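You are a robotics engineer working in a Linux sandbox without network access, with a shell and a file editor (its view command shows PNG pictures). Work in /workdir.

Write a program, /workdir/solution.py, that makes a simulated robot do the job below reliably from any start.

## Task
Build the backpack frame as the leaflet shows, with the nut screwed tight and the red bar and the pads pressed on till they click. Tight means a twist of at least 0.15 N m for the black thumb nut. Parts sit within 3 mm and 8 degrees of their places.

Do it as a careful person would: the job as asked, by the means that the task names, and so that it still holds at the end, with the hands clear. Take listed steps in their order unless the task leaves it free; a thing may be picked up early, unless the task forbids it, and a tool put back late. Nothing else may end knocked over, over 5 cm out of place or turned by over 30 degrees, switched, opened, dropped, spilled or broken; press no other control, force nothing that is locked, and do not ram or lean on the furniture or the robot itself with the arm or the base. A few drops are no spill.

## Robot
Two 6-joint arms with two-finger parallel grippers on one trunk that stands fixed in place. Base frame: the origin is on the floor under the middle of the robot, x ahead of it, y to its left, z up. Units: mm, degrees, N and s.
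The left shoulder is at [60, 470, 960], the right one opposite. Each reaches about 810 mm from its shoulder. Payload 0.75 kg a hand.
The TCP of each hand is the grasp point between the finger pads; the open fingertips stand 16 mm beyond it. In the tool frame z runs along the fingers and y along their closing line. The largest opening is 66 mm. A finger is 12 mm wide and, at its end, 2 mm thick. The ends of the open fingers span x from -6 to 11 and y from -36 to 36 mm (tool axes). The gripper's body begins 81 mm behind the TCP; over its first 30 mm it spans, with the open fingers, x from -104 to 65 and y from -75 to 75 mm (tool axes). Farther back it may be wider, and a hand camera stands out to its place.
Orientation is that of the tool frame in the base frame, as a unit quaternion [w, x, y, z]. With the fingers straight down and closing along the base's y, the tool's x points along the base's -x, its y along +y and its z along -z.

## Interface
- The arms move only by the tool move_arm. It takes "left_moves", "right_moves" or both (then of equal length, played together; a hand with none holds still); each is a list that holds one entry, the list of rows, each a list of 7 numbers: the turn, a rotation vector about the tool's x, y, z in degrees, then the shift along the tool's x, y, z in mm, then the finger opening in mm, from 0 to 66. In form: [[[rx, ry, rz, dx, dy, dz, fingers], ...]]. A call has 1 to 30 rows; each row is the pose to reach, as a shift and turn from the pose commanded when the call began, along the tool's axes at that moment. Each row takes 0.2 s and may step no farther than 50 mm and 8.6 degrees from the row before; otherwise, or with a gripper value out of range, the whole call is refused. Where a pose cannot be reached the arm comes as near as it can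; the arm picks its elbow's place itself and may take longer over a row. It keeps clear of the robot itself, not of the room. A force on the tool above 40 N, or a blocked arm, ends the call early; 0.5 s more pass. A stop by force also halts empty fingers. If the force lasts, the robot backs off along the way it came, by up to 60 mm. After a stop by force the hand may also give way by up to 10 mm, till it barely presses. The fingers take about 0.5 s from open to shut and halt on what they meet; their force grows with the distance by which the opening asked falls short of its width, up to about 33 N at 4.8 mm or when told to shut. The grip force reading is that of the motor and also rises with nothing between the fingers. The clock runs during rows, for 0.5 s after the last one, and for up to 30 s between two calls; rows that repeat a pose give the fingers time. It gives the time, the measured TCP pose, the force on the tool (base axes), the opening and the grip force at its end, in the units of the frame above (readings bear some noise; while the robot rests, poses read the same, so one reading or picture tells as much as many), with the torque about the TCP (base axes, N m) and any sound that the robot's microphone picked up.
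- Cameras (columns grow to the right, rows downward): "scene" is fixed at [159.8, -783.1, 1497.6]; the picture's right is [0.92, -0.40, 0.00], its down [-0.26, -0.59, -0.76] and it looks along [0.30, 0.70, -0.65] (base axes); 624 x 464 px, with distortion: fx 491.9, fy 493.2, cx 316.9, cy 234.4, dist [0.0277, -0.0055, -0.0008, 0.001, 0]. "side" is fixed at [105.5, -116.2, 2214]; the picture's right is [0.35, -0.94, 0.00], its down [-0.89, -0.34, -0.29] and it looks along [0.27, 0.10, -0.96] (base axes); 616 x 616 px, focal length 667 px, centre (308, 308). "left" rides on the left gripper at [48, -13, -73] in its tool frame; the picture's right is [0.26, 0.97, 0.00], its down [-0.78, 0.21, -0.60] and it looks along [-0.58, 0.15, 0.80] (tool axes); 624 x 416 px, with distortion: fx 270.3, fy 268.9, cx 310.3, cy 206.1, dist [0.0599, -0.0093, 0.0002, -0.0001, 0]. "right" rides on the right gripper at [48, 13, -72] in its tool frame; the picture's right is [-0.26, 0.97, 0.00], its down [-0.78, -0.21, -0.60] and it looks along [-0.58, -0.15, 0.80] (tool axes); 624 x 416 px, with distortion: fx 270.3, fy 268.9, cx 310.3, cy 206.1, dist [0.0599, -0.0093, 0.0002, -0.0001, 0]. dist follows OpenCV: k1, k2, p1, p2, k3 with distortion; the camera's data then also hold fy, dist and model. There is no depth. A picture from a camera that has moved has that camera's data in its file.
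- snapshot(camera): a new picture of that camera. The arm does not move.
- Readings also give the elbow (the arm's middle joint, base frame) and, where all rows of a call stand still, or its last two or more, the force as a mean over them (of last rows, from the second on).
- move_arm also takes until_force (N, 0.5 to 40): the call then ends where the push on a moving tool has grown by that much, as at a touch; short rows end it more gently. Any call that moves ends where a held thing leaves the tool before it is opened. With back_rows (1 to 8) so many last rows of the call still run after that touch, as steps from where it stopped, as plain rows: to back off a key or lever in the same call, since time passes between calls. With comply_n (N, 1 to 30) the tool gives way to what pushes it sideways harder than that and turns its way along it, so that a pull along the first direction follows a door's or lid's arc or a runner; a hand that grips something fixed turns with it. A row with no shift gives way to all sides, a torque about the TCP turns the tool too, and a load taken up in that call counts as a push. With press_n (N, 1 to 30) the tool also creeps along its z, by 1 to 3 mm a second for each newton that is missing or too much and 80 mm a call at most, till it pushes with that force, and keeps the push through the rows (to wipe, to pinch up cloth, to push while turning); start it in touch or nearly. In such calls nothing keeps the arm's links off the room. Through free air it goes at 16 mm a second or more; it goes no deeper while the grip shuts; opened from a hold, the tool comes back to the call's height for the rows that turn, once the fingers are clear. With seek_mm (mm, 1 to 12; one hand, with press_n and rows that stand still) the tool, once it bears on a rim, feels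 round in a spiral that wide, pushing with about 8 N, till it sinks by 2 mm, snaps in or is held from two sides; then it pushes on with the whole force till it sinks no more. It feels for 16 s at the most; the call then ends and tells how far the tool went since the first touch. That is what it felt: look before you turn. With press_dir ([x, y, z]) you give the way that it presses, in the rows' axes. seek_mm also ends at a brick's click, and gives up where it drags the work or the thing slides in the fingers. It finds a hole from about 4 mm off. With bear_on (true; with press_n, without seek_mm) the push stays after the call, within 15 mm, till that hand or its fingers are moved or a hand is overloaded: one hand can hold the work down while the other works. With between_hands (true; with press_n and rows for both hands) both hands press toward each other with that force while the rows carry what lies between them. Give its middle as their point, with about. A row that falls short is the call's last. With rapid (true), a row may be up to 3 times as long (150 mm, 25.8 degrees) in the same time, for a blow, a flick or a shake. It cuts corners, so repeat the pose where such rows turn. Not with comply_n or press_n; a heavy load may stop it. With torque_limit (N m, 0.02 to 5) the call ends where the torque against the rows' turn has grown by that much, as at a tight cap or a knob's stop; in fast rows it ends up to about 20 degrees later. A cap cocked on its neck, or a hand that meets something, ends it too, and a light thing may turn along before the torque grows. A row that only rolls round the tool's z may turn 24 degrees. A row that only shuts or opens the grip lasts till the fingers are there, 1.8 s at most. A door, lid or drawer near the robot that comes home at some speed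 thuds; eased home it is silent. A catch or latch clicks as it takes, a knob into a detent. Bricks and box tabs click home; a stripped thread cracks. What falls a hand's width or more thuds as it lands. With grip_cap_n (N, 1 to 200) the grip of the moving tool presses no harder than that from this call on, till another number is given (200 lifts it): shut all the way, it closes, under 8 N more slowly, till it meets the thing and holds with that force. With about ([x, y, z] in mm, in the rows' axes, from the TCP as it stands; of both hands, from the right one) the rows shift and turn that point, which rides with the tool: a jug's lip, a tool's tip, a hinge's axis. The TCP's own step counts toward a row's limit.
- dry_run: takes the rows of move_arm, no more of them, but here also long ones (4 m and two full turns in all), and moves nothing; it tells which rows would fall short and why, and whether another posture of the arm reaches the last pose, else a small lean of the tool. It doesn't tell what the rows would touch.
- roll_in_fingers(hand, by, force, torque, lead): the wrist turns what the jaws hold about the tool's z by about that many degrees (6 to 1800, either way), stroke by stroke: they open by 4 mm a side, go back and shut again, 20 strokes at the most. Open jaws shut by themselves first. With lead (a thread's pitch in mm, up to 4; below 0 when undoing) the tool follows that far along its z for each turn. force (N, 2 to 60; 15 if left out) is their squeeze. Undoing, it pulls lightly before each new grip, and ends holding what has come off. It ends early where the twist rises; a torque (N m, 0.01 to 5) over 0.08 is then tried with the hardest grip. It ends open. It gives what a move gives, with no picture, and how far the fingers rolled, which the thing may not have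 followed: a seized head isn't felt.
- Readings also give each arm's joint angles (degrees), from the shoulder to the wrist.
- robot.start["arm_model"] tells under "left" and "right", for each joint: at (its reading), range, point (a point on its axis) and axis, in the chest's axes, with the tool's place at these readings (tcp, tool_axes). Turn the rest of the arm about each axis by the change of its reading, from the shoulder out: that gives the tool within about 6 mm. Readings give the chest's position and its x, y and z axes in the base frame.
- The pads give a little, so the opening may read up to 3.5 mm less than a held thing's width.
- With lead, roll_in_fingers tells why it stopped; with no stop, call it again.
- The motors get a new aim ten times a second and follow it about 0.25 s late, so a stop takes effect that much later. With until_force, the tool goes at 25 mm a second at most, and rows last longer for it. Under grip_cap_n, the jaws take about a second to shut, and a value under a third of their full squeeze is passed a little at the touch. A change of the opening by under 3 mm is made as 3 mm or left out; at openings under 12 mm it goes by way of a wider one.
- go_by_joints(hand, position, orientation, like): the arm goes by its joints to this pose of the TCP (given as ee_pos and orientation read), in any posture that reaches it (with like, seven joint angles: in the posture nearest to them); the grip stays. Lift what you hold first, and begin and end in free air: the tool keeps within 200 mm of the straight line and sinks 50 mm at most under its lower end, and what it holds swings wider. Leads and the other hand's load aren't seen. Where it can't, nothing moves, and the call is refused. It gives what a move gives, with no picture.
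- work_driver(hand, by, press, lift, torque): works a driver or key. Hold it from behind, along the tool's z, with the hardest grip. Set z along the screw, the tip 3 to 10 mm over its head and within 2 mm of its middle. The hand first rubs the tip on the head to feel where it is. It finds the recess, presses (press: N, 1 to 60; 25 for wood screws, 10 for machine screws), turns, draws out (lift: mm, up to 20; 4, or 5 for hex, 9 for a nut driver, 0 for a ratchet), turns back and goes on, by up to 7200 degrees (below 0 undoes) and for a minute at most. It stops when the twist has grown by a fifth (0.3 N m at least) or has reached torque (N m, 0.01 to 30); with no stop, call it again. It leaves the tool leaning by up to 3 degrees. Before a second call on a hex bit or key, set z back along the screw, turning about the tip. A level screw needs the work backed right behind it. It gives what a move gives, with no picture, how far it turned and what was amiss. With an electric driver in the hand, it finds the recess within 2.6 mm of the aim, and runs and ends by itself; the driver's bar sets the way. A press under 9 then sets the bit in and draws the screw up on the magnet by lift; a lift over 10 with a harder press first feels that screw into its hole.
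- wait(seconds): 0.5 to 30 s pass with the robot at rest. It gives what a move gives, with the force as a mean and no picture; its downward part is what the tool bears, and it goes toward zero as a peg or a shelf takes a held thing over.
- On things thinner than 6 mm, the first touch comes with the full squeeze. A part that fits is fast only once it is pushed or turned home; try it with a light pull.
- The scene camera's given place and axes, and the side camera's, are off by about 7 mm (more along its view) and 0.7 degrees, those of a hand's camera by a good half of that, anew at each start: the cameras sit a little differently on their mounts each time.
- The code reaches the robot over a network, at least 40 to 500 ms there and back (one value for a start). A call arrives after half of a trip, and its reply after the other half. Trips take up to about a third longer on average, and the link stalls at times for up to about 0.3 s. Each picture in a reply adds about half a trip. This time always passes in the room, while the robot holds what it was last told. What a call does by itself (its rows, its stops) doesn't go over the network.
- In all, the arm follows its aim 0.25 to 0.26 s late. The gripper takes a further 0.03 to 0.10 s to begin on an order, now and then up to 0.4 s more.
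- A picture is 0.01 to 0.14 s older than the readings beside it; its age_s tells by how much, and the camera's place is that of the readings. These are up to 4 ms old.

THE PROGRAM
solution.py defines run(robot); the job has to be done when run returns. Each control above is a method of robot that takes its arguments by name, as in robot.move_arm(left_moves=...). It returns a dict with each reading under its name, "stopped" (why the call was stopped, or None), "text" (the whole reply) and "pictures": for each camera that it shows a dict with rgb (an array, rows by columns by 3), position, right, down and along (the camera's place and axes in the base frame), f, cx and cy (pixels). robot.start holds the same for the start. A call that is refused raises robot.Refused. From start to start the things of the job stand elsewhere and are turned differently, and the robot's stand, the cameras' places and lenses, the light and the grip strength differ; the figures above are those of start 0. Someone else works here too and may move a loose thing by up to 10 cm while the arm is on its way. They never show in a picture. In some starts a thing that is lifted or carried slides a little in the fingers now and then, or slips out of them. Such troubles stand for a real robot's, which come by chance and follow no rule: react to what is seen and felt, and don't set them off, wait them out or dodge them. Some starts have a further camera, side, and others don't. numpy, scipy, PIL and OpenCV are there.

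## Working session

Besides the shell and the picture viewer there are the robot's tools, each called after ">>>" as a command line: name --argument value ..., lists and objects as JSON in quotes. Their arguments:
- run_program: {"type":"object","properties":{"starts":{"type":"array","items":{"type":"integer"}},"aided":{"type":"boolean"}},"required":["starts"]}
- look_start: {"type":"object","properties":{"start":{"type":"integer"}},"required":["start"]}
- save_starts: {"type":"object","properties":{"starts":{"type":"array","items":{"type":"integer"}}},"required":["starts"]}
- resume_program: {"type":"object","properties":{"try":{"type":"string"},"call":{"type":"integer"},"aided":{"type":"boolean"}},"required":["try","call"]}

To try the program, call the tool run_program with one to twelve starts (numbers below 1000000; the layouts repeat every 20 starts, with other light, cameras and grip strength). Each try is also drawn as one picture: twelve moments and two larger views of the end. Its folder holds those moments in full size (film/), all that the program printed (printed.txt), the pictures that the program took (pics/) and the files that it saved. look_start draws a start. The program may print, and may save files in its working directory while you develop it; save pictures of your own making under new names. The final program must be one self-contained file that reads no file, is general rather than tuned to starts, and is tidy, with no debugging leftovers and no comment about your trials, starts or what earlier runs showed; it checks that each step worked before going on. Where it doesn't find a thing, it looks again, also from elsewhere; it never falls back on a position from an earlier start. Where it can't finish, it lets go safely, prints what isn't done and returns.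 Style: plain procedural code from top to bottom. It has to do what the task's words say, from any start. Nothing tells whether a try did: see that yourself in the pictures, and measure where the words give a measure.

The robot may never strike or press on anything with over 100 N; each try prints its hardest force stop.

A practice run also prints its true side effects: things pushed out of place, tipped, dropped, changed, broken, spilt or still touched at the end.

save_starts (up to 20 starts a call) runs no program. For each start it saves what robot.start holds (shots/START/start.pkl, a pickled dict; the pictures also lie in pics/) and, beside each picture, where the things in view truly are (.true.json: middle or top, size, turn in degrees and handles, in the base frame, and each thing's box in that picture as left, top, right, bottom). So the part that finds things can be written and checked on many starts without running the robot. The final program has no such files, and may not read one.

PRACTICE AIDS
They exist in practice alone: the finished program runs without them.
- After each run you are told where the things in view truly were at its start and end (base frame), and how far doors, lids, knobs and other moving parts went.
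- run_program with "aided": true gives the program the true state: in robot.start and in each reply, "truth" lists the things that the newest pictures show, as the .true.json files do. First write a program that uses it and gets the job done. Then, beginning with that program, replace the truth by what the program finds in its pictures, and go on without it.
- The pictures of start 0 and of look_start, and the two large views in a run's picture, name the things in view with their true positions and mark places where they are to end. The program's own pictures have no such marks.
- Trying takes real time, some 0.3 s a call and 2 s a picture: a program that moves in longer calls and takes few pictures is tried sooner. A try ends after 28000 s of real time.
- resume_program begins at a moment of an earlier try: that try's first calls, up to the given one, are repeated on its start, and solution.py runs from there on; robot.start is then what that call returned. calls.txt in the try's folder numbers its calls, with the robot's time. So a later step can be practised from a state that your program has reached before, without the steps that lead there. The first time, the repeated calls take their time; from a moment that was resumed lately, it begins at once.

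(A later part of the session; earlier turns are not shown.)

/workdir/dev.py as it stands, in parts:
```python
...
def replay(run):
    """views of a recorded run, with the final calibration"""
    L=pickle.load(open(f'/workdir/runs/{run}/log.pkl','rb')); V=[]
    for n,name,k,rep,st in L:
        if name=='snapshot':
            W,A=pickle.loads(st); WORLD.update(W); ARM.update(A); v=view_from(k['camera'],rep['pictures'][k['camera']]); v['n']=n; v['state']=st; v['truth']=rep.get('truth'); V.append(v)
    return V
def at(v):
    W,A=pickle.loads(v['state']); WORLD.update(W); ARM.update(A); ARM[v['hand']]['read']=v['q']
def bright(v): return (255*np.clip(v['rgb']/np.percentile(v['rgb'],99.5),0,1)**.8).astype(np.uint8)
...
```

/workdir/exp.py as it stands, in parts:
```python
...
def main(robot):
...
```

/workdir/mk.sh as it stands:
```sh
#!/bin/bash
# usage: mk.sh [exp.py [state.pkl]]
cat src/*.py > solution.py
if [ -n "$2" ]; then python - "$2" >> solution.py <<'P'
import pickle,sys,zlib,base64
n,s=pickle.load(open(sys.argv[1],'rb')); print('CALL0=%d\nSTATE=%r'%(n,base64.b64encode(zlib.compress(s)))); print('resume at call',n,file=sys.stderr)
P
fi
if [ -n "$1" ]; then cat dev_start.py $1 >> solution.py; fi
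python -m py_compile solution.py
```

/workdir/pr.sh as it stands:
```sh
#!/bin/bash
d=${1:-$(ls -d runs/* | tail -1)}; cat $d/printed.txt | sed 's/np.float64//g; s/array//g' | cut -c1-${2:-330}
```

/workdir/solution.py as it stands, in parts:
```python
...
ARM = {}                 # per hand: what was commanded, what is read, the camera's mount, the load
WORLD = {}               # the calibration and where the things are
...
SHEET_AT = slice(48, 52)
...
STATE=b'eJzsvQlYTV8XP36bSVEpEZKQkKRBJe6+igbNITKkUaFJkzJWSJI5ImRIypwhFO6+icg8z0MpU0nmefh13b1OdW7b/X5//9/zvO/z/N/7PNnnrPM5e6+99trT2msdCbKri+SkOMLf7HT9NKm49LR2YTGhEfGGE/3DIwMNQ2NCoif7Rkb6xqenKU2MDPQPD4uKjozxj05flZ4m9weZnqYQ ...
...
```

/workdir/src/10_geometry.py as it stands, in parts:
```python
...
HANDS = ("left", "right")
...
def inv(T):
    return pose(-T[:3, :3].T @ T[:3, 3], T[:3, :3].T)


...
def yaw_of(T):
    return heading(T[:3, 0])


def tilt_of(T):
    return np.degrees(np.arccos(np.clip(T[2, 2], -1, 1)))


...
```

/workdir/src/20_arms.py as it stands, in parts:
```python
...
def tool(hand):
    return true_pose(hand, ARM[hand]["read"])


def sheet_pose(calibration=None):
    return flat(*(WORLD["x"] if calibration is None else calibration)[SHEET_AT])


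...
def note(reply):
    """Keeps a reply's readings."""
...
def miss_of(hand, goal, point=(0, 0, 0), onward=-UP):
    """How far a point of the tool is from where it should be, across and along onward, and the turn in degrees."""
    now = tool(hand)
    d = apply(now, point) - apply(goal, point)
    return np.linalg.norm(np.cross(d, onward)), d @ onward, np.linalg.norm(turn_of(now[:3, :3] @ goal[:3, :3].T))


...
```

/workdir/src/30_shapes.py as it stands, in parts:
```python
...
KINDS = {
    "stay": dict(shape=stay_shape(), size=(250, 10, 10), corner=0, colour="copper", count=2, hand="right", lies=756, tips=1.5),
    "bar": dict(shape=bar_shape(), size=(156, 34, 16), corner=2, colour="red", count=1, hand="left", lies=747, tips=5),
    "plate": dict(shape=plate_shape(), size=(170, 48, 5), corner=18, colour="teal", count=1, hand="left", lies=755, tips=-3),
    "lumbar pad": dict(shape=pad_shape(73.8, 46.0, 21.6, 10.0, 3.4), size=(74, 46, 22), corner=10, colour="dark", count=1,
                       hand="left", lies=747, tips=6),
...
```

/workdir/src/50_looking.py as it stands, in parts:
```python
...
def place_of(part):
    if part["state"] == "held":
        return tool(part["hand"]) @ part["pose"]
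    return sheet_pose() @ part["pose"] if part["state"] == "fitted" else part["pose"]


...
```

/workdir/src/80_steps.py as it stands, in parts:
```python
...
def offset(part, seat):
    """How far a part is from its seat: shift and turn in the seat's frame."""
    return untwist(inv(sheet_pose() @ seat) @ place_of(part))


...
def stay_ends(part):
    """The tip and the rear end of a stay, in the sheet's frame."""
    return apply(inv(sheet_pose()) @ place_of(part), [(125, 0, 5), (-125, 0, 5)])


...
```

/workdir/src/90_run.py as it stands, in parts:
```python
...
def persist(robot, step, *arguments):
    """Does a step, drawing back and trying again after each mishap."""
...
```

```bash
cd /workdir && df -h . | tail -1 && du -sh runs && cat > dev_start.py <<'E'
import pickle, time, base64, zlib, traceback
np.set_printoptions(suppress=True,linewidth=170,precision=1,floatmode='fixed',sign=' ')
TN={'stay':'frame stay','bar':'top bar','plate':'hip plate','nut':'thumb nut','lumbar pad':'lumbar','shoulder pad':'shoulder','sheet':'frame sheet'}
class Rec:
    def __init__(s,robot): s.r=robot; s.start=robot.start; s.Refused=robot.Refused; s.log=[]; s.n=globals().get('CALL0',0); s.truth=None; s.t=0; s.F=None
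    def __getattr__(s,name):
        def f(**k):
            try: rep=getattr(s.r,name)(**k)
            except s.r.Refused as e: print('   < REFUSED',name,e); s.n+=1; raise
            s.n+=1; s.t=rep.get('t',s.t)
            if name=='snapshot': s.truth=rep.get('truth'); s.log.append((s.n,name,k,dict(rep),state(False)))
            else:
                s.F={h:np.array(rep[h+'_force']) for h in HANDS}
                x=[l for l in rep['text'].split('\n') if not l.startswith(('left_','right_','chest','t:','left joints','right joints')) and l.strip()]
                if x or rep.get('stopped'): print('   <',s.n,name,x,'w',rep['left_gripper_width'],rep['right_gripper_width'])
            return rep
        return f
def state(full=True):
    W={k:v for k,v in WORLD.items() if k!='views' and (full or k in('x','P','parts'))}
    A={h:dict(a) for h,a in ARM.items()}
    keep=[(p,p.pop('shape')) for p in WORLD.get('parts',[])]
    try: return pickle.dumps((W,A))
    finally:
        for p,sh in keep: p['shape']=sh
def check(name):
    pickle.dump((R.n,state()),open(f'state_{name}.pkl','wb')); print('checkpoint',name,R.n,'t',R.t)
def restore(robot):
    W,A=pickle.loads(zlib.decompress(base64.b64decode(STATE))); WORLD.update(W); ARM.update(A); WORLD['views']=[]
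    for p in WORLD['parts']: p.update(KINDS[p['name']])
def tru(name): return ' '.join('%s/%s/%s'%([round(c) for c in t['centre']],round(t.get('yaw',0)),t.get('tilt')) for t in (R.truth or []) if TN[name] in t['name'])
def pp(T): return '%s/%.1f/%.1f'%(T[:3,3],yaw_of(T),tilt_of(T))
def brief(f): return 'none' if not f else '%d %.2f %s'%(f['met'],f['share'],f['x'])
def trace(name,after=None,before=None):
    g=globals(); f=g[name]
    def w(*a,**k):
        if before: before(*a,**k)
        r=f(*a,**k)
        if after: after(r,*a,**k)
        return r
    g[name]=w
LAST={}
trace('fit_sheet',lambda r,*a: LAST.update(sheet=r)); trace('fit_part',lambda r,*a: LAST.update(part=r))
trace('see_sheet',lambda r,*a: print('   %d sheet'%R.n,r,brief(LAST.get('sheet')),'->',WORLD['x'][SHEET_AT],tru('sheet')))
trace('see_held',lambda r,v,p: print('   %d held'%R.n,r,brief(LAST['part']),'X',p['pose'][:3,3],p['pose'][:2,2]*57,'w',ARM[p['hand']]['width'],'|',tru(p['name']) if p['name']!='stay' else ''))
trace('look_again',lambda r,v,p: print('   %d again'%R.n,p['name'],brief(LAST['part']),'%.1f'%r,pp(p['pose']),'|',tru(p['name'])))
trace('seated',lambda r,rb,p,s: print('   %d seated'%R.n,brief(LAST['part']),r,'|',tru(p['name'])))
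trace('watch_stay',lambda r,rb,p: print('   %d stay'%R.n,brief(LAST['part']),*stay_ends(p),'F',R.F['right']))
trace('see_both',lambda r,rb,p,s: print('      off',offset(p,s)))
trace('slide',before=lambda rb,P: print('  slide',P[0],P[-1],len(P)))
trace('close_on',lambda r,rb,h,G,o,ab,w: print('   %d grip'%R.n,'miss',np.array(miss_of(h,G)),'open',o,'lean %.0f'%(180-tilt_of(G)),'w',ARM[h]['width'],'q5 %.0f'%ARM[h]['read'][5]))
trace('lower',lambda r,rb,p,s,*a: print('   %d lowered'%R.n,offset(p,s),'F',R.F['left'],'q5 %.0f'%ARM['left']['read'][5]))
trace('turn_nut',lambda r,rb,f,s: print('   %d turned %.2f'%(R.n,r),'q5 %.0f'%ARM['left']['read'][5],'tcp',(inv(sheet_pose())@tool('left'))[:3,3]))
trace('release',before=lambda rb,p,*a: print('   %d release'%R.n,pp(inv(sheet_pose())@place_of(p))))
trace('lay_down',lambda r,rb,p,*a: print('  laid down',p['name'],pp(p['pose'])))
trace('search_sheet',before=lambda *a: print('  search sheet'))
trace('survey',lambda r,rb,h,names,*a: print('  survey',h,len(r),*['\n     %s %s %.2f'%(p['name'],pp(p['pose']),p['score']) for p in WORLD['parts'] if p['name'] in names and p['state']=='loose']))
def _job(rb,step,*a):
    if step is fit_next: WORLD['job']=8-len(a[0]); print('====',a[0][0][0]); check('job%d'%WORLD['job'])
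    if step is put_sheet_back: WORLD['job']=8; check('job8')
trace('persist',before=_job)
real_run=run
def run(robot):
    global R
    R=Rec(robot)
    try:
        if 'STATE' not in globals(): real_run(R)
        else:
            restore(R); note(R.start)
            if 'main' in globals(): main(R)
            else:
                for k in range(WORLD['job'],globals().get('UNTIL',8)): persist(R,fit_next,JOBS[k:])
                if 'UNTIL' not in globals(): persist(R,put_sheet_back); persist(R,withdraw)
    except Exception: print(traceback.format_exc())
    finally: pickle.dump(R.log,open('log.pkl','wb'))
E
echo > none.py; ./mk.sh none.py; python - <<'E'
import re
s=open('/workdir/dev.py').read()
s=s.replace("W,A=pickle.loads(st); WORLD.update(W); ARM.update(A);","W,A=pickle.loads(st); WORLD.update(W); ARM.update(A); [p.update(KINDS[p['name']]) for p in WORLD['parts']];")
s=s.replace("ARM[v['hand']]['read']=v['q']","ARM[v['hand']]['read']=v['q']; [p.update(KINDS[p['name']]) for p in WORLD['parts']]")
open('/workdir/dev.py','w').write(s)
E
pip list 2>/dev/null | grep -i -E "flake|lint"
```

```text
/dev/vda        252G  2.1G   80G   3% /
552M	runs
```

>>> run_program --starts '[0]' --aided true

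```text
start 0: the program ran to its end; ended at 869 s after 409 calls; force stops 0; side effects: none; picture: runs/022_start0/film.png
truly, at the start (base frame, mm): frame stay middle [585.0, -385.0, 761.0], turned 66.0 degrees; frame stay middle [560.0, -440.0, 761.0], turned 66.0 degrees; teal hip plate middle [591.0, 372.0, 758.0], turned -94.0 degrees; red top bar middle [591.0, 287.0, 756.0], turned -94.0 degrees; black thumb nut middle [480.0, 293.0, 754.0], turned 68.0 degrees; shoulder pad middle [460.0, 384.0, 757.0], turned -94.0 degrees; shoulder pad middle [374.0, 395.0, 756.0], turned 106.0 degrees; lumbar pad middle [387.0, 297.0, 759.0], turned -14.0 degrees; pad board middle [528.0, 331.0, 748.0], turned -94.0 degrees; backpack frame sheet middle [520.0, 30.0, 755.0], turned -90.0 degrees
truly, at the end (base frame, mm): frame stay middle [451.0, 46.0, 749.0], turned 179.0 degrees; frame stay middle [575.0, 43.0, 749.0], turned 179.0 degrees; teal hip plate middle [515.0, 115.0, 759.0], turned -92.0 degrees; red top bar middle [509.0, -88.0, 752.0], turned -91.0 degrees; black thumb nut middle [515.0, 115.0, 768.0], turned 135.0 degrees; shoulder pad middle [538.0, -29.0, 753.0], turned -91.0 degrees; shoulder pad middle [484.0, -28.0, 753.0], turned 88.0 degrees; lumbar pad middle [513.0, 51.0, 755.0], turned 89.0 degrees; pad board middle [529.0, 331.0, 748.0], turned -94.0 degrees; stay board middle [572.0, -413.0, 750.0], turned -114.0 degrees; backpack frame sheet middle [512.0, 33.0, 755.0], turned -92.0 degrees
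1/0
   351 held True 54 0.81 [ 0.0 -0.0  0.0 -0.0  0.0  0.0] X [  3.3   0.9  19.9] [-1.4 -0.4] w 31.1 | [414, 22, 762]/-141/1 [374, 394, 756]/106/20
      off [-0.4  2.1 10.2  0.1 -0.1 -0.2]
   355 lowered [ 0.6 -1.2  2.7 -0.3 -0.0 -0.1] F [-0.9  0.7  6.4] q5 89
   < 356 move_arm ['heard: snap'] w 31.1 65.6
   356 release [ 61.7  27.7   1.3]/179.8/0.4
==== shoulder pad
checkpoint job7 358 t 761.3
   361 again shoulder pad 69 0.91 [ 0.2 -1.9  1.6 -6.4 -0.5 -0.3] 2.5 [ 375.9  394.9  748.6]/105.6/19.9 | [415, 22, 753]/-141/0 [374, 394, 756]/106/20
   367 grip miss [ 0.1  1.1  0.3] open 48 lean 11 w 32.4 q5 60
   369 held True 65 0.99 [-0.2 -1.5 -2.5 -2.0 -0.1  0.2] X [  3.1   1.5  22.2] [-0.3 -2.0] w 31.6 | [415, 22, 753]/-141/0 [373, 396, 799]/106/14
   373 sheet True 101 0.93 [-0.1 -1.2 -0.1 -0.0  0.0 -0.2] -> [ 445.3   82.0  743.6 -141.1] [446, 82, 755]/-141/0
   373 held True 63 0.99 [ 0.1 -0.1 -0.0 -1.4 -0.7  0.3] X [  3.2   1.6  22.2] [-1.0 -3.4] w 31.6 | [415, 22, 753]/-141/0 [380, 60, 799]/39/3
      off [-2.3 -2.7 47.2 -1.9 -0.7 -0.0]
   378 sheet True 73 0.92 [ 0.2 -0.1  0.0 -0.0  0.0  0.0] -> [ 445.1   81.9  743.6 -141.0] [446, 82, 755]/-141/0
   378 held True 56 0.86 [ 0.1 -0.2  0.2 -0.7 -0.3  0.0] X [  3.2   1.8  22.0] [-1.3 -4.1] w 31.6 | [415, 22, 753]/-141/0 [379, 66, 763]/39/1
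      off [ 0.3  1.9 11.1 -0.6 -0.4  0.0]
   383 sheet True 71 0.91 [ 0.0 -0.3  0.0 -0.0  0.0 -0.0] -> [ 445.0   82.0  743.6 -141.0] [446, 82, 755]/-141/0
   383 held True 56 0.87 [-0.0 -0.1 -0.0 -0.2  0.0  0.2] X [  3.2   1.9  22.0] [-1.3 -4.3] w 31.3 | [415, 22, 753]/-141/0 [379, 66, 764]/39/1
      off [ 0.3  2.5 11.7 -0.3 -0.1  0.1]
   388 sheet True 69 0.93 [-0.0  0.3  0.0 -0.0  0.0  0.0] -> [ 445.1   81.7  743.6 -141.0] [446, 82, 755]/-141/0
   388 held True 55 0.85 [-0.0 -0.0  0.0 -0.1  0.0  0.1] X [  3.2   2.0  22.0] [-1.2 -4.4] w 31.3 | [415, 22, 753]/-141/0 [378, 66, 763]/38/1
      off [-0.0  2.9 10.5  0.1  0.1 -0.1]
   393 lowered [ 0.5 -0.9  8.9 -0.3  0.1  0.3] F [-5.8  6.8 15.5] q5 89
   < 394 move_arm ['heard: snap'] w 31.3 65.6
   394 release [ 61.2 -25.7   0.8]/-179.9/0.3
checkpoint job8 396 t 837.7
  slide [ 445.1   81.7 -141.0] [515.1  31.7 -91.0] 13
   399 sheet True 203 0.92 [-0.4 -1.2 -0.1 -0.0  0.0 -0.3] -> [ 444.6   82.8  743.6 -141.3] [445, 83, 755]/-141/0
   403 grip miss [ 0.3  0.1  0.3] open 32 lean 0 w 19.2 q5 110
   408 sheet True 197 0.94 [-0.4 -0.7 -0.0 -0.0  0.0 -0.2] -> [512.3  32.8 743.6 -91.7] [512, 33, 755]/-92/0
The frame is built.
```

```bash
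cd /workdir && ./pr.sh "" 200
```

```text
  survey right 4 
     stay [ 574.1 -394.7  755.6]/154.3/0.1 0.86 
     stay [ 545.7 -446.9  757.1]/154.1/0.4 0.72
  survey left 4 
     bar [ 589.2  286.7  747.5]/-3.7/1.2 0.95 
     plate [ 590.1  372.0  754.5]/176.3/0.4 0.98 
     lumbar pad [ 385.3  297.2  747.4]/75.5/0.6 0.86 
     shoulder pad [ 457.5  383.2  747.6]/86.4/2.6 0.94 
     shoulder pad [ 374.6  394.1  746.7]/105.8/14.1 0.87 
     nut [ 477.9  293.1  747.8]/0.0/1.6 0.91
==== stay
checkpoint job0 40 t 82.5
   44 again stay 98 0.86 [-1.0 11.7 -2.7  0.1  0.2  1.5] 12.0 [ 577.9 -384.5  753.0]/-24.3/0.3 | [585, -385, 761]/66/90 [560, -440, 761]/66/90
   46 again stay 77 0.89 [-0.0  1.6  1.4  0.0  0.5  0.4] 2.2 [ 578.5 -383.2  754.4]/-24.0/0.7 | [585, -385, 761]/66/90 [560, -440, 761]/66/90
   53 grip miss [ 1.4 -0.1  0.4] open 34 lean 20 w 8.4 q5 75
   57 held True 25 1.00 [ 5.7  0.1  4.0  0.0 -1.5 -0.2] X [-91.7   0.1  51.6] [-19.1   0.0] w 8.4 | 
   59 sheet True 324 0.99 [ 0.0 -0.8 -0.2 -0.0  0.0  0.0] -> [518.8  29.5 743.6 -90.1] [520, 30, 755]/-90/0
   59 stay 36 0.86 [ 0.4  0.8 -0.8  0.0  0.2  0.4] [ 43.8 -62.8   8.3] [293.8 -61.9  10.8] F [ 1.0  0.5  2.2]
   62 sheet True 326 0.99 [-0.1 -0.0 -0.1  0.0  0.0 -0.0] -> [518.8  29.6 743.6 -90.1] [520, 30, 755]/-90/0
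   62 stay 28 0.68 [-0.0  0.6 -0.5  0.0 -0.0 -0.4] [ -3.7 -62.9   4.5] [246.3 -64.1   6.4] F [-6.1 -3.1  2.6]
   64 sheet True 327 1.00 [ 0.0  0.0 -0.0 -0.0  0.0 -0.0] -> [518.8  29.5 743.6 -90.1] [520, 30, 755]/-90/0
   64 stay 55 0.78 [ 0.2 -0.6 -0.8 -0.0 -0.2  0.1] [-98.9 -61.7   5.7] [151.1 -60.4   6.4] F [-7.1 -5.2  1.7]
   66 sheet True 321 0.98 [-2.5  0.7 -0.1  0.0  0.0 -0.3] -> [519.5  31.9 743.6 -90.4] [521, 32, 755]/-90/0
   66 stay 52 0.80 [-0.1  0.3 -0.5  0.0  0.0 -0.1] [-136.1  -61.3    4.0] [113.9 -61.2   5.5] F [-7.4 -7.3  1.3]
   66 release [-11.1 -61.3  -0.2]/-180.0/0.4
   70 sheet True 252 1.00 [-0.6  0.5  0.2  0.0  0.0  0.1] -> [519.8  32.4 743.6 -90.3] [521, 32, 755]/-90/0
   70 again stay 81 1.00 [ 1.3 -0.8 -1.5 -0.0  0.4  0.0] 2.2 [ 459.1   44.7  741.9]/89.6/0.7 | [460, 45, 749]/180/90 [560, -439, 761]/66/90
==== stay
checkpoint job1 70 t 155.4
  slide [519.8  32.4 -90.3] [ 499.8   42.4 -110.3] 5
   75 sheet True 321 0.99 [ 0.4 -0.5  0.2  0.0  0.0 -0.0] -> [519.2  32.0 743.6 -90.3] [521, 32, 755]/-90/0
   78 grip miss [ 0.9  0.4  0.2] open 32 lean 0 w 19.2 q5 50
   83 sheet True 303 0.98 [-1.2  0.8 -0.1  0.0  0.0  0.4] -> [ 496.7   40.4  743.6 -110.0] [498, 41, 755]/-110/0
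   87 again stay 94 0.86 [-1.8 12.0 -7.3  0.1  1.9  1.4] 14.2 [ 549.0 -436.0  749.9]/-24.6/2.2 | [444, 73, 749]/160/90 [560, -439, 761]/66/90
   89 again stay 74 0.85 [-0.1  1.7  2.7  0.0  0.5  0.7] 3.2 [ 549.6 -434.5  752.5]/-23.8/2.8 | [444, 73, 749]/160/90 [560, -439, 761]/66/90
   94 grip miss [ 1.3 -0.4  0.2] open 34 lean 20 w 8.4 q5 73
   98 held True 21 1.00 [ 9.0  0.3  6.9  0.0 -3.1 -0.2] X [-95.0   0.3  53.5] [-19.1   0.0] w 8.4 | 
   100 sheet True 325 0.99 [ 0.2  0.7  0.1  0.0 -0.0  0.0] -> [ 497.3   40.2  743.6 -110.0] [498, 41, 755]/-110/0
   100 stay 38 0.90 [-0.3  0.3 -0.0  0.0 -0.3 -0.5] [ 45.1  60.9   9.7] [ 295.1   59.0   10.2] F [ 1.8  1.4  2.5]
   103 sheet True 323 0.99 [ 0.2 -0.0 -0.1  0.0 -0.0  0.0] -> [ 497.1   40.2  743.7 -110.0] [498, 41, 755]/-110/0
   103 stay 34 0.83 [ 0.0 -0.3 -0.5 -0.0 -0.1  0.1] [-4.0 61.7  4.8] [ 246.0   62.4    6.1] F [-6.3 -4.1  3.3]
   105 sheet True 323 0.99 [ 0.2  0.1  0.0  0.0 -0.0 -0.0] -> [ 497.1   40.1  743.7 -110.0] [498, 41, 755]/-110/0
   105 stay 59 0.89 [ 1.1 -0.4 -1.1 -0.0 -0.3  0.1] [-98.3  60.9   4.6] [ 151.7   62.3    5.2] F [-8.1 -6.8  2.0]
   107 sheet True 325 0.98 [-2.8  0.5 -0.0  0.0 -0.0  0.4] -> [ 498.5   42.6  743.7 -109.5] [500, 43, 755]/-109/0
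   107 stay 55 0.90 [ 0.2  0.2 -0.3  0.0 -0.2  0.1] [-135.7   62.5    2.2] [ 114.3   60.9    5.0] F [-9.8 -9.3  3.1]
   107 release [-10.6  61.7  -1.4]/179.6/0.7
   111 sheet True 207 1.00 [-0.7  0.2  0.1 -0.0  0.0  0.0] -> [ 498.9   43.1  743.7 -109.5] [500, 43, 755]/-109/0
   111 again stay 75 1.00 [ 1.9 -0.2 -0.8  0.0  0.6  0.2] 2.0 [ 561.0   33.6  741.5]/70.3/1.2 | [445, 75, 749]/161/90 [561, 34, 749]/160/90
==== bar
checkpoint job2 111 t 236.9
  slide [ 498.9   43.1 -109.5] [ 448.9   73.1 -139.5] 8
   115 sheet True 320 0.99 [ 0.2 -0.4  0.0 -0.0  0.0 -0.1] -> [ 498.5   43.0  743.7 -109.5] [500, 43, 755]/-109/0
   118 grip miss [ 0.7  0.6  0.1] open 32 lean 0 w 19.2 q5 74
   123 sheet True 302 0.99 [ 0.4 -0.6 -0.1 -0.0  0.0  0.3] -> [ 446.9   71.3  743.7 -138.9] [448, 71, 755]/-139/0
   126 again bar 118 0.79 [-1.2 -0.0 -0.1 -0.6  0.7  0.1] 1.7 [ 590.7  286.7  747.2]/-3.6/0.3 | [591, 287, 756]/-94/0
   129 grip miss [ 0.3  0.3  0.4] open 50 lean 0 w 32.7 q5 -17
   131 held True 135 0.90 [ 0.2  0.8 -0.2 -0.1 -0.2 -0.0] X [  3.1   0.8  20.6] [-0.5  0.1] w 32.7 | [591, 290, 798]/-93/0
   133 sheet True 139 0.98 [-0.5  1.0  0.6  0.0  0.1  0.0] -> [ 447.3   71.0  743.7 -138.8] [448, 71, 755]/-139/0
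   133 held True 136 0.90 [-0.0  0.0 -0.0 -0.1 -0.1 -0.0] X [  3.2   0.8  20.6] [-0.4  0.1] w 32.7 | [352, -9, 799]/-139/0
      off [-2.3 -3.4 46.3 -0.2  0.0 -0.4]
   135 sheet True 94 0.86 [-0.2  0.1  0.4  0.0  0.1 -0.0] -> [ 447.4   71.1  743.7 -138.8] [448, 71, 755]/-139/0
   135 held True 136 0.90 [-0.0  0.0  0.0 -0.0  0.0  0.0] X [  3.2   0.8  20.6] [-0.4  0.2] w 32.7 | [354, -9, 765]/-139/0
      off [-0.8 -1.2 12.8 -0.3  0.1 -0.0]
   140 lowered [ 0.4  0.2  0.8 -0.0 -0.1 -0.2] F [-1.6  2.6  2.8] q5 -11
   < 142 move_arm ['heard: snap'] w 32.7 65.6
   142 release [121.2   0.5  -0.5]/90.1/0.2
==== plate
checkpoint job3 144 t 308.8
   147 again plate 163 1.00 [-0.5  0.2  2.3  0.1  0.1  0.2] 2.3 [ 590.6  371.8  756.7]/176.5/0.2 | [591, 372, 758]/-94/0
   151 grip miss [ 1.4 -0.2  0.2] open 64 lean 0 w 46.7 q5 -8
   153 held True 165 0.98 [ 0.2 -1.0  0.7 -2.6 -0.0 -0.0] X [  3.9   1.0  12.2] [-0.2 -2.6] w 46.7 | [590, 375, 796]/-93/3
   156 sheet True 123 0.97 [ 0.3 -0.0 -0.2  0.0 -0.0 -0.1] -> [ 447.2   71.0  743.7 -138.9] [448, 71, 755]/-139/0
   156 held True 161 0.96 [-0.1  0.0 -0.0 -0.5  0.0 -0.0] X [  3.8   0.9  12.2] [-0.2 -3.1] w 46.7 | [509, 125, 793]/-139/0
      off [ 0.6  1.1 34.2 -0.4  0.2  0.0]
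   159 sheet True 111 0.81 [-0.4  0.2 -0.2  0.0  0.0 -0.0] -> [ 447.5   71.1  743.6 -138.9] [448, 71, 755]/-139/0
   159 held True 162 0.96 [-0.0  0.0  0.0  0.1 -0.0  0.0] X [  3.8   0.9  12.2] [-0.2 -3.0] w 46.7 | [509, 126, 777]/-139/0
      off [ 1.5  0.2 18.0  0.3 -0.4  0.1]
   161 sheet True 113 0.87 [ 0.2 -0.1  0.1  0.0 -0.0 -0.0] -> [ 447.3   71.1  743.7 -139.0] [448, 71, 755]/-139/0
   161 held True 164 1.00 [ 0.1 -0.0  0.0  0.1  0.0  0.0] X [  3.8   0.9  12.2] [-0.2 -2.9] w 46.7 | [509, 125, 765]/-139/0
      off [ 0.8  1.3  6.1  0.0 -0.0 -0.1]
   166 lowered [-0.2 -0.5  1.0 -0.1 -0.2 -0.2] F [-2.6  1.1  7.0] q5 12
   166 release [-82.5   0.2  14.0]/-90.2/0.3
   170 sheet True 166 0.98 [ 0.1 -0.4  0.1  0.0 -0.0  0.1] -> [ 446.9   71.4  743.7 -138.9] [448, 72, 755]/-139/0
   170 seated 137 1.00 [ 0.2  0.9  0.4 -0.3 -0.0 -0.0] [-0.1  0.3  1.4 -0.4 -0.3 -0.2] | [510, 125, 759]/-139/0
==== nut
checkpoint job4 170 t 357.8
   173 again nut 38 1.00 [ 0.6  0.1  1.8 -0.2 -2.2  0.0] 1.9 [ 478.5  293.2  749.5]/0.0/0.7 | [480, 293, 754]/68/0
   178 grip miss [ 0.9  0.4  0.3] open 41 lean 0 w 24.0 q5 6
   180 held True 33 0.94 [ 0.0  0.7 -0.7 -0.5  2.4  0.0] X [  0.0   0.7  19.4] [-2.0  0.5] w 24.0 | [479, 295, 793]/68/0
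   182 sheet True 201 0.92 [-1.0 -0.1  0.3 -0.1 -0.0  0.1] -> [ 447.6   71.9  743.7 -138.8] [448, 72, 755]/-139/0
   182 held True 31 0.88 [-0.0  0.1  0.1  0.2 -0.4  0.0] X [  0.0   0.7  19.3] [-1.5  0.3] w 24.0 | [509, 128, 793]/-179/0
      off [ 1.7  0.6 25.9 -0.2  1.4 -0.3]
   184 sheet True 202 0.93 [-0.4  0.0  0.3 -0.1 -0.0  0.0] -> [ 448.0   72.0  743.7 -138.8] [448, 72, 755]/-139/0
   184 held True 24 0.76 [-1.2 -0.4  1.4 -0.9  0.6 -0.0] X [  1.2   0.4  17.9] [-2.1  1.3] w 24.0 | [510, 128, 778]/-179/0
      off [ 0.4 -0.8 12.5 -1.5  2.2 -0.0]
   186 lowered [-0.7 -0.9 10.5 -1.6  2.4 -0.1] F [ 3.1 -2.1 13.1] q5 -121
   190 turned 0.07 q5 150 tcp [-83.6   1.4  44.2]
   193 sheet True 200 0.91 [-1.7 -0.2  0.2 -0.0 -0.0  0.1] -> [ 449.2   73.1  743.7 -138.7] [449, 73, 755]/-139/0
   193 seated 48 0.93 [ 0.2  0.3 -0.1  0.0 -0.0 -0.0] [ 0.2  0.2  7.4  0.0 -0.0  0.0] | [510, 127, 775]/-80/0
   201 turned 0.08 q5 150 tcp [-81.0   0.6  42.8]
   204 sheet True 207 0.91 [ 0.4 -0.6  0.2 -0.1 -0.1  0.1] -> [ 448.7   73.3  743.7 -138.6] [448, 73, 755]/-139/0
   204 seated 48 0.93 [ 0.3 -0.0 -0.9 -0.0 -0.1  0.0] [ 0.4  0.2  6.5  0.0 -0.1 -0.0] | [510, 127, 774]/10/0
   212 turned 0.02 q5 150 tcp [-80.7   0.2  43.5]
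   215 sheet True 207 0.92 [-0.2 -0.2  0.1 -0.0 -0.0  0.0] -> [ 448.8   73.6  743.7 -138.6] [448, 74, 755]/-139/0
   215 seated 46 0.94 [ 0.2  0.1 -0.9  0.1  0.0  0.0] [ 0.5  0.3  5.6  0.1 -0.0  0.0] | [510, 128, 773]/99/0
   222 turned 0.01 q5 149 tcp [-80.8   0.6  42.3]
   225 sheet True 207 0.91 [-0.1 -0.4  0.1 -0.0 -0.0  0.0] -> [ 448.7   73.9  743.7 -138.6] [448, 74, 755]/-139/0
   225 seated 46 0.96 [-0.0  0.0 -1.1  0.1 -0.0 -0.0] [ 0.5  0.3  4.5  0.1 -0.1  0.0] | [510, 128, 772]/-172/0
   232 turned 0.04 q5 150 tcp [-80.6  -0.7  40.5]
   235 sheet True 202 0.91 [-0.8 -0.5  0.1 -0.0 -0.0 -0.0] -> [ 449.0   74.8  743.7 -138.6] [449, 75, 755]/-139/0
   235 seated 46 0.97 [-0.1  0.1 -0.8  0.0 -0.0 -0.0] [ 0.4  0.3  3.7  0.1 -0.1 -0.0] | [510, 129, 771]/-82/0
   242 turned 0.04 q5 150 tcp [-80.7   0.7  39.3]
   245 sheet True 200 0.91 [-0.4  0.2  0.0 -0.0 -0.0 -0.1] -> [ 449.5   75.0  743.7 -138.7] [449, 75, 755]/-139/0
   245 seated 44 0.95 [ 0.1  0.1 -0.9  0.0 -0.0  0.0] [ 0.5  0.4  2.8  0.1 -0.1  0.0] | [511, 129, 770]/6/0
   252 turned 0.05 q5 150 tcp [-80.0  -0.7  39.1]
   255 sheet True 196 0.90 [-0.1 -0.8 -0.0 -0.0 -0.0  0.1] -> [ 449.1   75.6  743.7 -138.6] [449, 76, 755]/-139/0
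   255 seated 45 0.99 [ 0.0 -0.2 -1.2  0.0  0.0  0.0] [ 0.5  0.2  1.7  0.2 -0.1  0.0] | [510, 130, 769]/97/0
   275 turned 0.11 q5 150 tcp [-80.6   0.3  38.0]
   278 sheet True 198 0.90 [-0.1 -0.1 -0.0 -0.0 -0.0 -0.1] -> [ 449.2   75.7  743.7 -138.6] [449, 76, 755]/-139/0
   278 seated 42 1.00 [-0.1  0.0 -1.1  0.0 -0.0 -0.0] [ 0.5  0.3  0.6  0.2 -0.1  0.0] | [510, 130, 768]/-174/0
   289 turned 0.33 q5 -24 tcp [-81.7   0.5  38.7]
   292 sheet True 200 0.90 [-0.2 -1.4  0.1 -0.0 -0.0  0.0] -> [ 448.6   76.9  743.7 -138.6] [448, 77, 755]/-139/0
   292 seated 34 0.98 [ 0.0 -0.1 -0.2  0.0 -0.0  0.0] [ 0.5  0.2  0.4  0.2 -0.1  0.0] | [510, 131, 768]/94/0
   301 turned 0.44 q5 -84 tcp [-83.2  -0.4  37.3]
==== lumbar pad
checkpoint job5 303 t 646.7
   306 again lumbar pad 77 0.85 [ 0.1 -1.0  0.7 -0.1 -0.1 -0.0] 1.3 [ 386.3  297.0  748.1]/75.5/0.4 | [387, 297, 759]/-14/0
   309 grip miss [ 0.8  1.7  0.2] open 62 lean 0 w 45.1 q5 74
   311 held True 95 1.00 [-0.2 -1.1 -0.4  0.5 -0.6  0.3] X [  2.4   1.1  20.3] [-0.5  0.5] w 45.1 | [384, 298, 800]/-14/1
   313 sheet True 111 0.98 [-1.0 -4.8 -0.1 -0.0  0.0 -2.1] -> [ 446.2   81.0  743.7 -140.8] [447, 82, 755]/-141/0
   313 held True 92 0.97 [ 0.2 -0.1  0.2 -0.3 -0.4  0.3] X [  2.6   1.2  20.1] [-0.9  0.3] w 45.1 | [459, 89, 800]/41/0
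      off [-2.2  3.6 45.6 -0.1 -0.7  2.1]
   317 sheet True 115 0.94 [-0.1  0.2  0.1  0.0 -0.0 -0.0] -> [ 446.4   81.0  743.7 -140.8] [447, 82, 755]/-141/0
   317 held True 84 0.88 [-0.1  0.3  0.1  0.8  0.7 -0.4] X [  2.5   1.0  20.0] [-0.3  1.1] w 45.1 | [459, 93, 764]/39/1
      off [ 0.9  0.9 10.1  0.9  0.6 -0.4]
   321 lowered [-0.5 -0.8  2.0  0.1  0.2  0.1] F [-0.8  1.0  6.1] q5 5
   < 322 move_arm ['heard: snap'] w 45.1 65.6
   322 release [-18.8   0.1   0.8]/-89.9/0.2
==== shoulder pad
checkpoint job6 324 t 691.4
   327 again shoulder pad 68 0.92 [ 0.8 -0.8  1.4  0.2 -0.2 -0.1] 1.8 [ 458.4  383.9  748.9]/86.3/2.9 | [460, 384, 757]/-94/0 [374, 394, 756]/106/20
   332 grip miss [ 0.4  1.0  0.1] open 48 lean 0 w 31.1 q5 80
   334 held True 68 1.00 [-0.5 -1.1 -0.2 -0.1 -0.2  0.3] X [  3.3   1.0  19.9] [-0.8 -0.1] w 31.1 | [457, 384, 797]/-93/0 [374, 394, 756]/106/20
   336 sheet True 100 0.97 [ 0.1 -0.8 -0.3 -0.0  0.0 -0.1] -> [ 445.8   81.4  743.6 -140.9] [446, 82, 755]/-141/0
   336 held True 66 0.99 [-0.0  0.0 -0.2 -0.4 -0.3  0.1] X [  3.2   1.0  20.1] [-1.1 -0.5] w 31.1 | [412, 21, 796]/-141/1 [374, 394, 756]/106/20
      off [-2.8  1.7 44.4 -0.2 -0.4  0.0]
   339 sheet True 103 0.91 [-0.1 -0.1 -0.2 -0.0  0.0  0.1] -> [ 445.8   81.4  743.6 -140.8] [446, 82, 755]/-141/0
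   339 held True 59 0.87 [ 0.1  0.0  0.2  0.0 -0.3 -0.1] X [  3.3   1.0  19.9] [-1.4 -0.5] w 31.1 | [413, 23, 763]/-141/1 [374, 394, 756]/106/20
      off [-0.2  3.5 10.9  0.1 -0.4 -0.2]
   348 sheet True 104 0.94 [-0.3  0.1 -0.2 -0.0  0.0  0.0] -> [ 446.0   81.4  743.6 -140.8] [446, 82, 755]/-141/0
   348 held True 57 0.84 [-0.0  0.1 -0.0  0.1 -0.1 -0.4] X [  3.3   0.9  19.9] [-1.5 -0.4] w 31.1 | [413, 22, 761]/-141/1 [374, 394, 756]/106/20
      off [-0.4  2.6  9.3 -0.0 -0.1 -0.4]
   351 sheet True 105 0.94 [ 0.1  0.1  0.0 -0.0  0.0 -0.0] -> [ 446.0   81.2  743.6 -140.8] [446, 82, 755]/-141/0
   351 held True 54 0.81 [ 0.0 -0.0  0.0 -0.0  0.0  0.0] X [  3.3   0.9  19.9] [-1.4 -0.4] w 31.1 | [414, 22, 762]/-141/1 [374, 394, 756]/106/20
      off [-0.4  2.1 10.2  0.1 -0.1 -0.2]
   355 lowered [ 0.6 -1.2  2.7 -0.3 -0.0 -0.1] F [-0.9  0.7  6.4] q5 89
   < 356 move_arm ['heard: snap'] w 31.1 65.6
   356 release [ 61.7  27.7   1.3]/179.8/0.4
==== shoulder pad
checkpoint job7 358 t 761.3
   361 again shoulder pad 69 0.91 [ 0.2 -1.9  1.6 -6.4 -0.5 -0.3] 2.5 [ 375.9  394.9  748.6]/105.6/19.9 | [415, 22, 753]/-141/0 [374, 394, 756]/106/20
   367 grip miss [ 0.1  1.1  0.3] open 48 lean 11 w 32.4 q5 60
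   369 held True 65 0.99 [-0.2 -1.5 -2.5 -2.0 -0.1  0.2] X [  3.1   1.5  22.2] [-0.3 -2.0] w 31.6 | [415, 22, 753]/-141/0 [373, 396, 799]/106/14
   373 sheet True 101 0.93 [-0.1 -1.2 -0.1 -0.0  0.0 -0.2] -> [ 445.3   82.0  743.6 -141.1] [446, 82, 755]/-141/0
   373 held True 63 0.99 [ 0.1 -0.1 -0.0 -1.4 -0.7  0.3] X [  3.2   1.6  22.2] [-1.0 -3.4] w 31.6 | [415, 22, 753]/-141/0 [380, 60, 799]/39/3
      off [-2.3 -2.7 47.2 -1.9 -0.7 -0.0]
   378 sheet True 73 0.92 [ 0.2 -0.1  0.0 -0.0  0.0  0.0] -> [ 445.1   81.9  743.6 -141.0] [446, 82, 755]/-141/0
   378 held True 56 0.86 [ 0.1 -0.2  0.2 -0.7 -0.3  0.0] X [  3.2   1.8  22.0] [-1.3 -4.1] w 31.6 | [415, 22, 753]/-141/0 [379, 66, 763]/39/1
      off [ 0.3  1.9 11.1 -0.6 -0.4  0.0]
   383 sheet True 71 0.91 [ 0.0 -0.3  0.0 -0.0  0.0 -0.0] -> [ 445.0   82.0  743.6 -141.0] [446, 82, 755]/-141/0
   383 held True 56 0.87 [-0.0 -0.1 -0.0 -0.2  0.0  0.2] X [  3.2   1.9  22.0] [-1.3 -4.3] w 31.3 | [415, 22, 753]/-141/0 [379, 66, 764]/39/1
      off [ 0.3  2.5 11.7 -0.3 -0.1  0.1]
   388 sheet True 69 0.93 [-0.0  0.3  0.0 -0.0  0.0  0.0] -> [ 445.1   81.7  743.6 -141.0] [446, 82, 755]/-141/0
   388 held True 55 0.85 [-0.0 -0.0  0.0 -0.1  0.0  0.1] X [  3.2   2.0  22.0] [-1.2 -4.4] w 31.3 | [415, 22, 753]/-141/0 [378, 66, 763]/38/1
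      off [-0.0  2.9 10.5  0.1  0.1 -0.1]
   393 lowered [ 0.5 -0.9  8.9 -0.3  0.1  0.3] F [-5.8  6.8 15.5] q5 89
   < 394 move_arm ['heard: snap'] w 31.3 65.6
   394 release [ 61.2 -25.7   0.8]/-179.9/0.3
checkpoint job8 396 t 837.7
  slide [ 445.1   81.7 -141.0] [515.1  31.7 -91.0] 13
   399 sheet True 203 0.92 [-0.4 -1.2 -0.1 -0.0  0.0 -0.3] -> [ 444.6   82.8  743.6 -141.3] [445, 83, 755]/-141/0
   403 grip miss [ 0.3  0.1  0.3] open 32 lean 0 w 19.2 q5 110
   408 sheet True 197 0.94 [-0.4 -0.7 -0.0 -0.0  0.0 -0.2] -> [512.3  32.8 743.6 -91.7] [512, 33, 755]/-92/0
The frame is built.
```

```bash
cd /workdir && ls && wc -l src/*.py && cat mk.sh pr.sh dev_start.py
```

```text
M.pkl
__pycache__
ba.py
cal_fing.py
cal_kin.py
cal_sheet.py
dev.py
dev_start.py
exp.py
exp0.py
explore_lib.py
fakeplan.py
fitparts.py
kin.pkl
kin.py
ll.py
mk.sh
models0.py
montage.py
none.py
pics
plan1.py
pr.sh
runs
sheetT.pkl
sheetT2.pkl
shots
solution.py
src
src_old
start0
sub.py
t.py
v
vis0.py
x004.pkl
xlib.py
  104 src/10_geometry.py
  239 src/20_arms.py
  114 src/30_shapes.py
  183 src/40_vision.py
  123 src/45_maps.py
  169 src/50_looking.py
  148 src/60_survey.py
   88 src/65_planning.py
  193 src/70_grasping.py
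  346 src/80_steps.py
   85 src/90_run.py
 1792 total
#!/bin/bash
# usage: mk.sh [exp.py [state.pkl]]
cat src/*.py > solution.py
if [ -n "$2" ]; then python - "$2" >> solution.py <<'P'
import pickle,sys,zlib,base64
n,s=pickle.load(open(sys.argv[1],'rb')); print('CALL0=%d\nSTATE=%r'%(n,base64.b64encode(zlib.compress(s)))); print('resume at call',n,file=sys.stderr)
P
fi
if [ -n "$1" ]; then cat dev_start.py $1 >> solution.py; fi
python -m py_compile solution.py
#!/bin/bash
d=${1:-$(ls -d runs/* | tail -1)}; cat $d/printed.txt | sed 's/np.float64//g; s/array//g' | cut -c1-${2:-330}
import pickle, time, base64, zlib, traceback
np.set_printoptions(suppress=True,linewidth=170,precision=1,floatmode='fixed',sign=' ')
TN={'stay':'frame stay','bar':'top bar','plate':'hip plate','nut':'thumb nut','lumbar pad':'lumbar','shoulder pad':'shoulder','sheet':'frame sheet'}
class Rec:
    def __init__(s,robot): s.r=robot; s.start=robot.start; s.Refused=robot.Refused; s.log=[]; s.n=globals().get('CALL0',0); s.truth=None; s.t=0; s.F=None
    def __getattr__(s,name):
        def f(**k):
            try: rep=getattr(s.r,name)(**k)
            except s.r.Refused as e: print('   < REFUSED',name,e); s.n+=1; raise
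            s.n+=1; s.t=rep.get('t',s.t)
            if name=='snapshot': s.truth=rep.get('truth'); s.log.append((s.n,name,k,dict(rep),state(False)))
            else:
                s.F={h:np.array(rep[h+'_force']) for h in HANDS}
                x=[l for l in rep['text'].split('\n') if not l.startswith(('left_','right_','chest','t:','left joints','right joints')) and l.strip()]
                if x or rep.get('stopped'): print('   <',s.n,name,x,'w',rep['left_gripper_width'],rep['right_gripper_width'])
            return rep
        return f
def state(full=True):
    W={k:v for k,v in WORLD.items() if k!='views' and (full or k in('x','P','parts'))}
    A={h:dict(a) for h,a in ARM.items()}
    keep=[(p,p.pop('shape')) for p in WORLD.get('parts',[])]
    try: return pickle.dumps((W,A))
    finally:
        for p,sh in keep: p['shape']=sh
def check(name):
    pickle.dump((R.n,state()),open(f'state_{name}.pkl','wb')); print('checkpoint',name,R.n,'t',R.t)
def restore(robot):
    W,A=pickle.loads(zlib.decompress(base64.b64decode(STATE))); WORLD.update(W); ARM.update(A); WORLD['views']=[]
    for p in WORLD['parts']: p.update(KINDS[p['name']])
def tru(name): return ' '.join('%s/%s/%s'%([round(c) for c in t['centre']],round(t.get('yaw',0)),t.get('tilt')) for t in (R.truth or []) if TN[name] in t['name'])
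def pp(T): return '%s/%.1f/%.1f'%(T[:3,3],yaw_of(T),tilt_of(T))
def brief(f): return 'none' if not f else '%d %.2f %s'%(f['met'],f['share'],f['x'])
def trace(name,after=None,before=None):
    g=globals(); f=g[name]
    def w(*a,**k):
        if before: before(*a,**k)
        r=f(*a,**k)
        if after: after(r,*a,**k)
        return r
    g[name]=w
LAST={}
trace('fit_sheet',lambda r,*a: LAST.update(sheet=r)); trace('fit_part',lambda r,*a: LAST.update(part=r))
trace('see_sheet',lambda r,*a: print('   %d sheet'%R.n,r,brief(LAST.get('sheet')),'->',WORLD['x'][SHEET_AT],tru('sheet')))
trace('see_held',lambda r,v,p: print('   %d held'%R.n,r,brief(LAST['part']),'X',p['pose'][:3,3],p['pose'][:2,2]*57,'w',ARM[p['hand']]['width'],'|',tru(p['name']) if p['name']!='stay' else ''))
trace('look_again',lambda r,v,p: print('   %d again'%R.n,p['name'],brief(LAST['part']),'%.1f'%r,pp(p['pose']),'|',tru(p['name'])))
trace('seated',lambda r,rb,p,s: print('   %d seated'%R.n,brief(LAST['part']),r,'|',tru(p['name'])))
trace('watch_stay',lambda r,rb,p: print('   %d stay'%R.n,brief(LAST['part']),*stay_ends(p),'F',R.F['right']))
trace('see_both',lambda r,rb,p,s: print('      off',offset(p,s)))
trace('slide',before=lambda rb,P: print('  slide',P[0],P[-1],len(P)))
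trace('close_on',lambda r,rb,h,G,o,ab,w: print('   %d grip'%R.n,'miss',np.array(miss_of(h,G)),'open',o,'lean %.0f'%(180-tilt_of(G)),'w',ARM[h]['width'],'q5 %.0f'%ARM[h]['read'][5]))
trace('lower',lambda r,rb,p,s,*a: print('   %d lowered'%R.n,offset(p,s),'F',R.F['left'],'q5 %.0f'%ARM['left']['read'][5]))
trace('turn_nut',lambda r,rb,f,s: print('   %d turned %.2f'%(R.n,r),'q5 %.0f'%ARM['left']['read'][5],'tcp',(inv(sheet_pose())@tool('left'))[:3,3]))
trace('release',before=lambda rb,p,*a: print('   %d release'%R.n,pp(inv(sheet_pose())@place_of(p))))
trace('lay_down',lambda r,rb,p,*a: print('  laid down',p['name'],pp(p['pose'])))
trace('search_sheet',before=lambda *a: print('  search sheet'))
trace('survey',lambda r,rb,h,names,*a: print('  survey',h,len(r),*['\n     %s %s %.2f'%(p['name'],pp(p['pose']),p['score']) for p in WORLD['parts'] if p['name'] in names and p['state']=='loose']))
def _job(rb,step,*a):
    if step is fit_next: WORLD['job']=8-len(a[0]); print('====',a[0][0][0]); check('job%d'%WORLD['job'])
    if step is put_sheet_back: WORLD['job']=8; check('job8')
trace('persist',before=_job)
real_run=run
def run(robot):
    global R
    R=Rec(robot)
    try:
        if 'STATE' not in globals(): real_run(R)
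        else:
            restore(R); note(R.start)
            if 'main' in globals(): main(R)
            else:
                for k in range(WORLD['job'],globals().get('UNTIL',8)): persist(R,fit_next,JOBS[k:])
                if 'UNTIL' not in globals(): persist(R,put_sheet_back); persist(R,withdraw)
    except Exception: print(traceback.format_exc())
    finally: pickle.dump(R.log,open('log.pkl','wb'))
```

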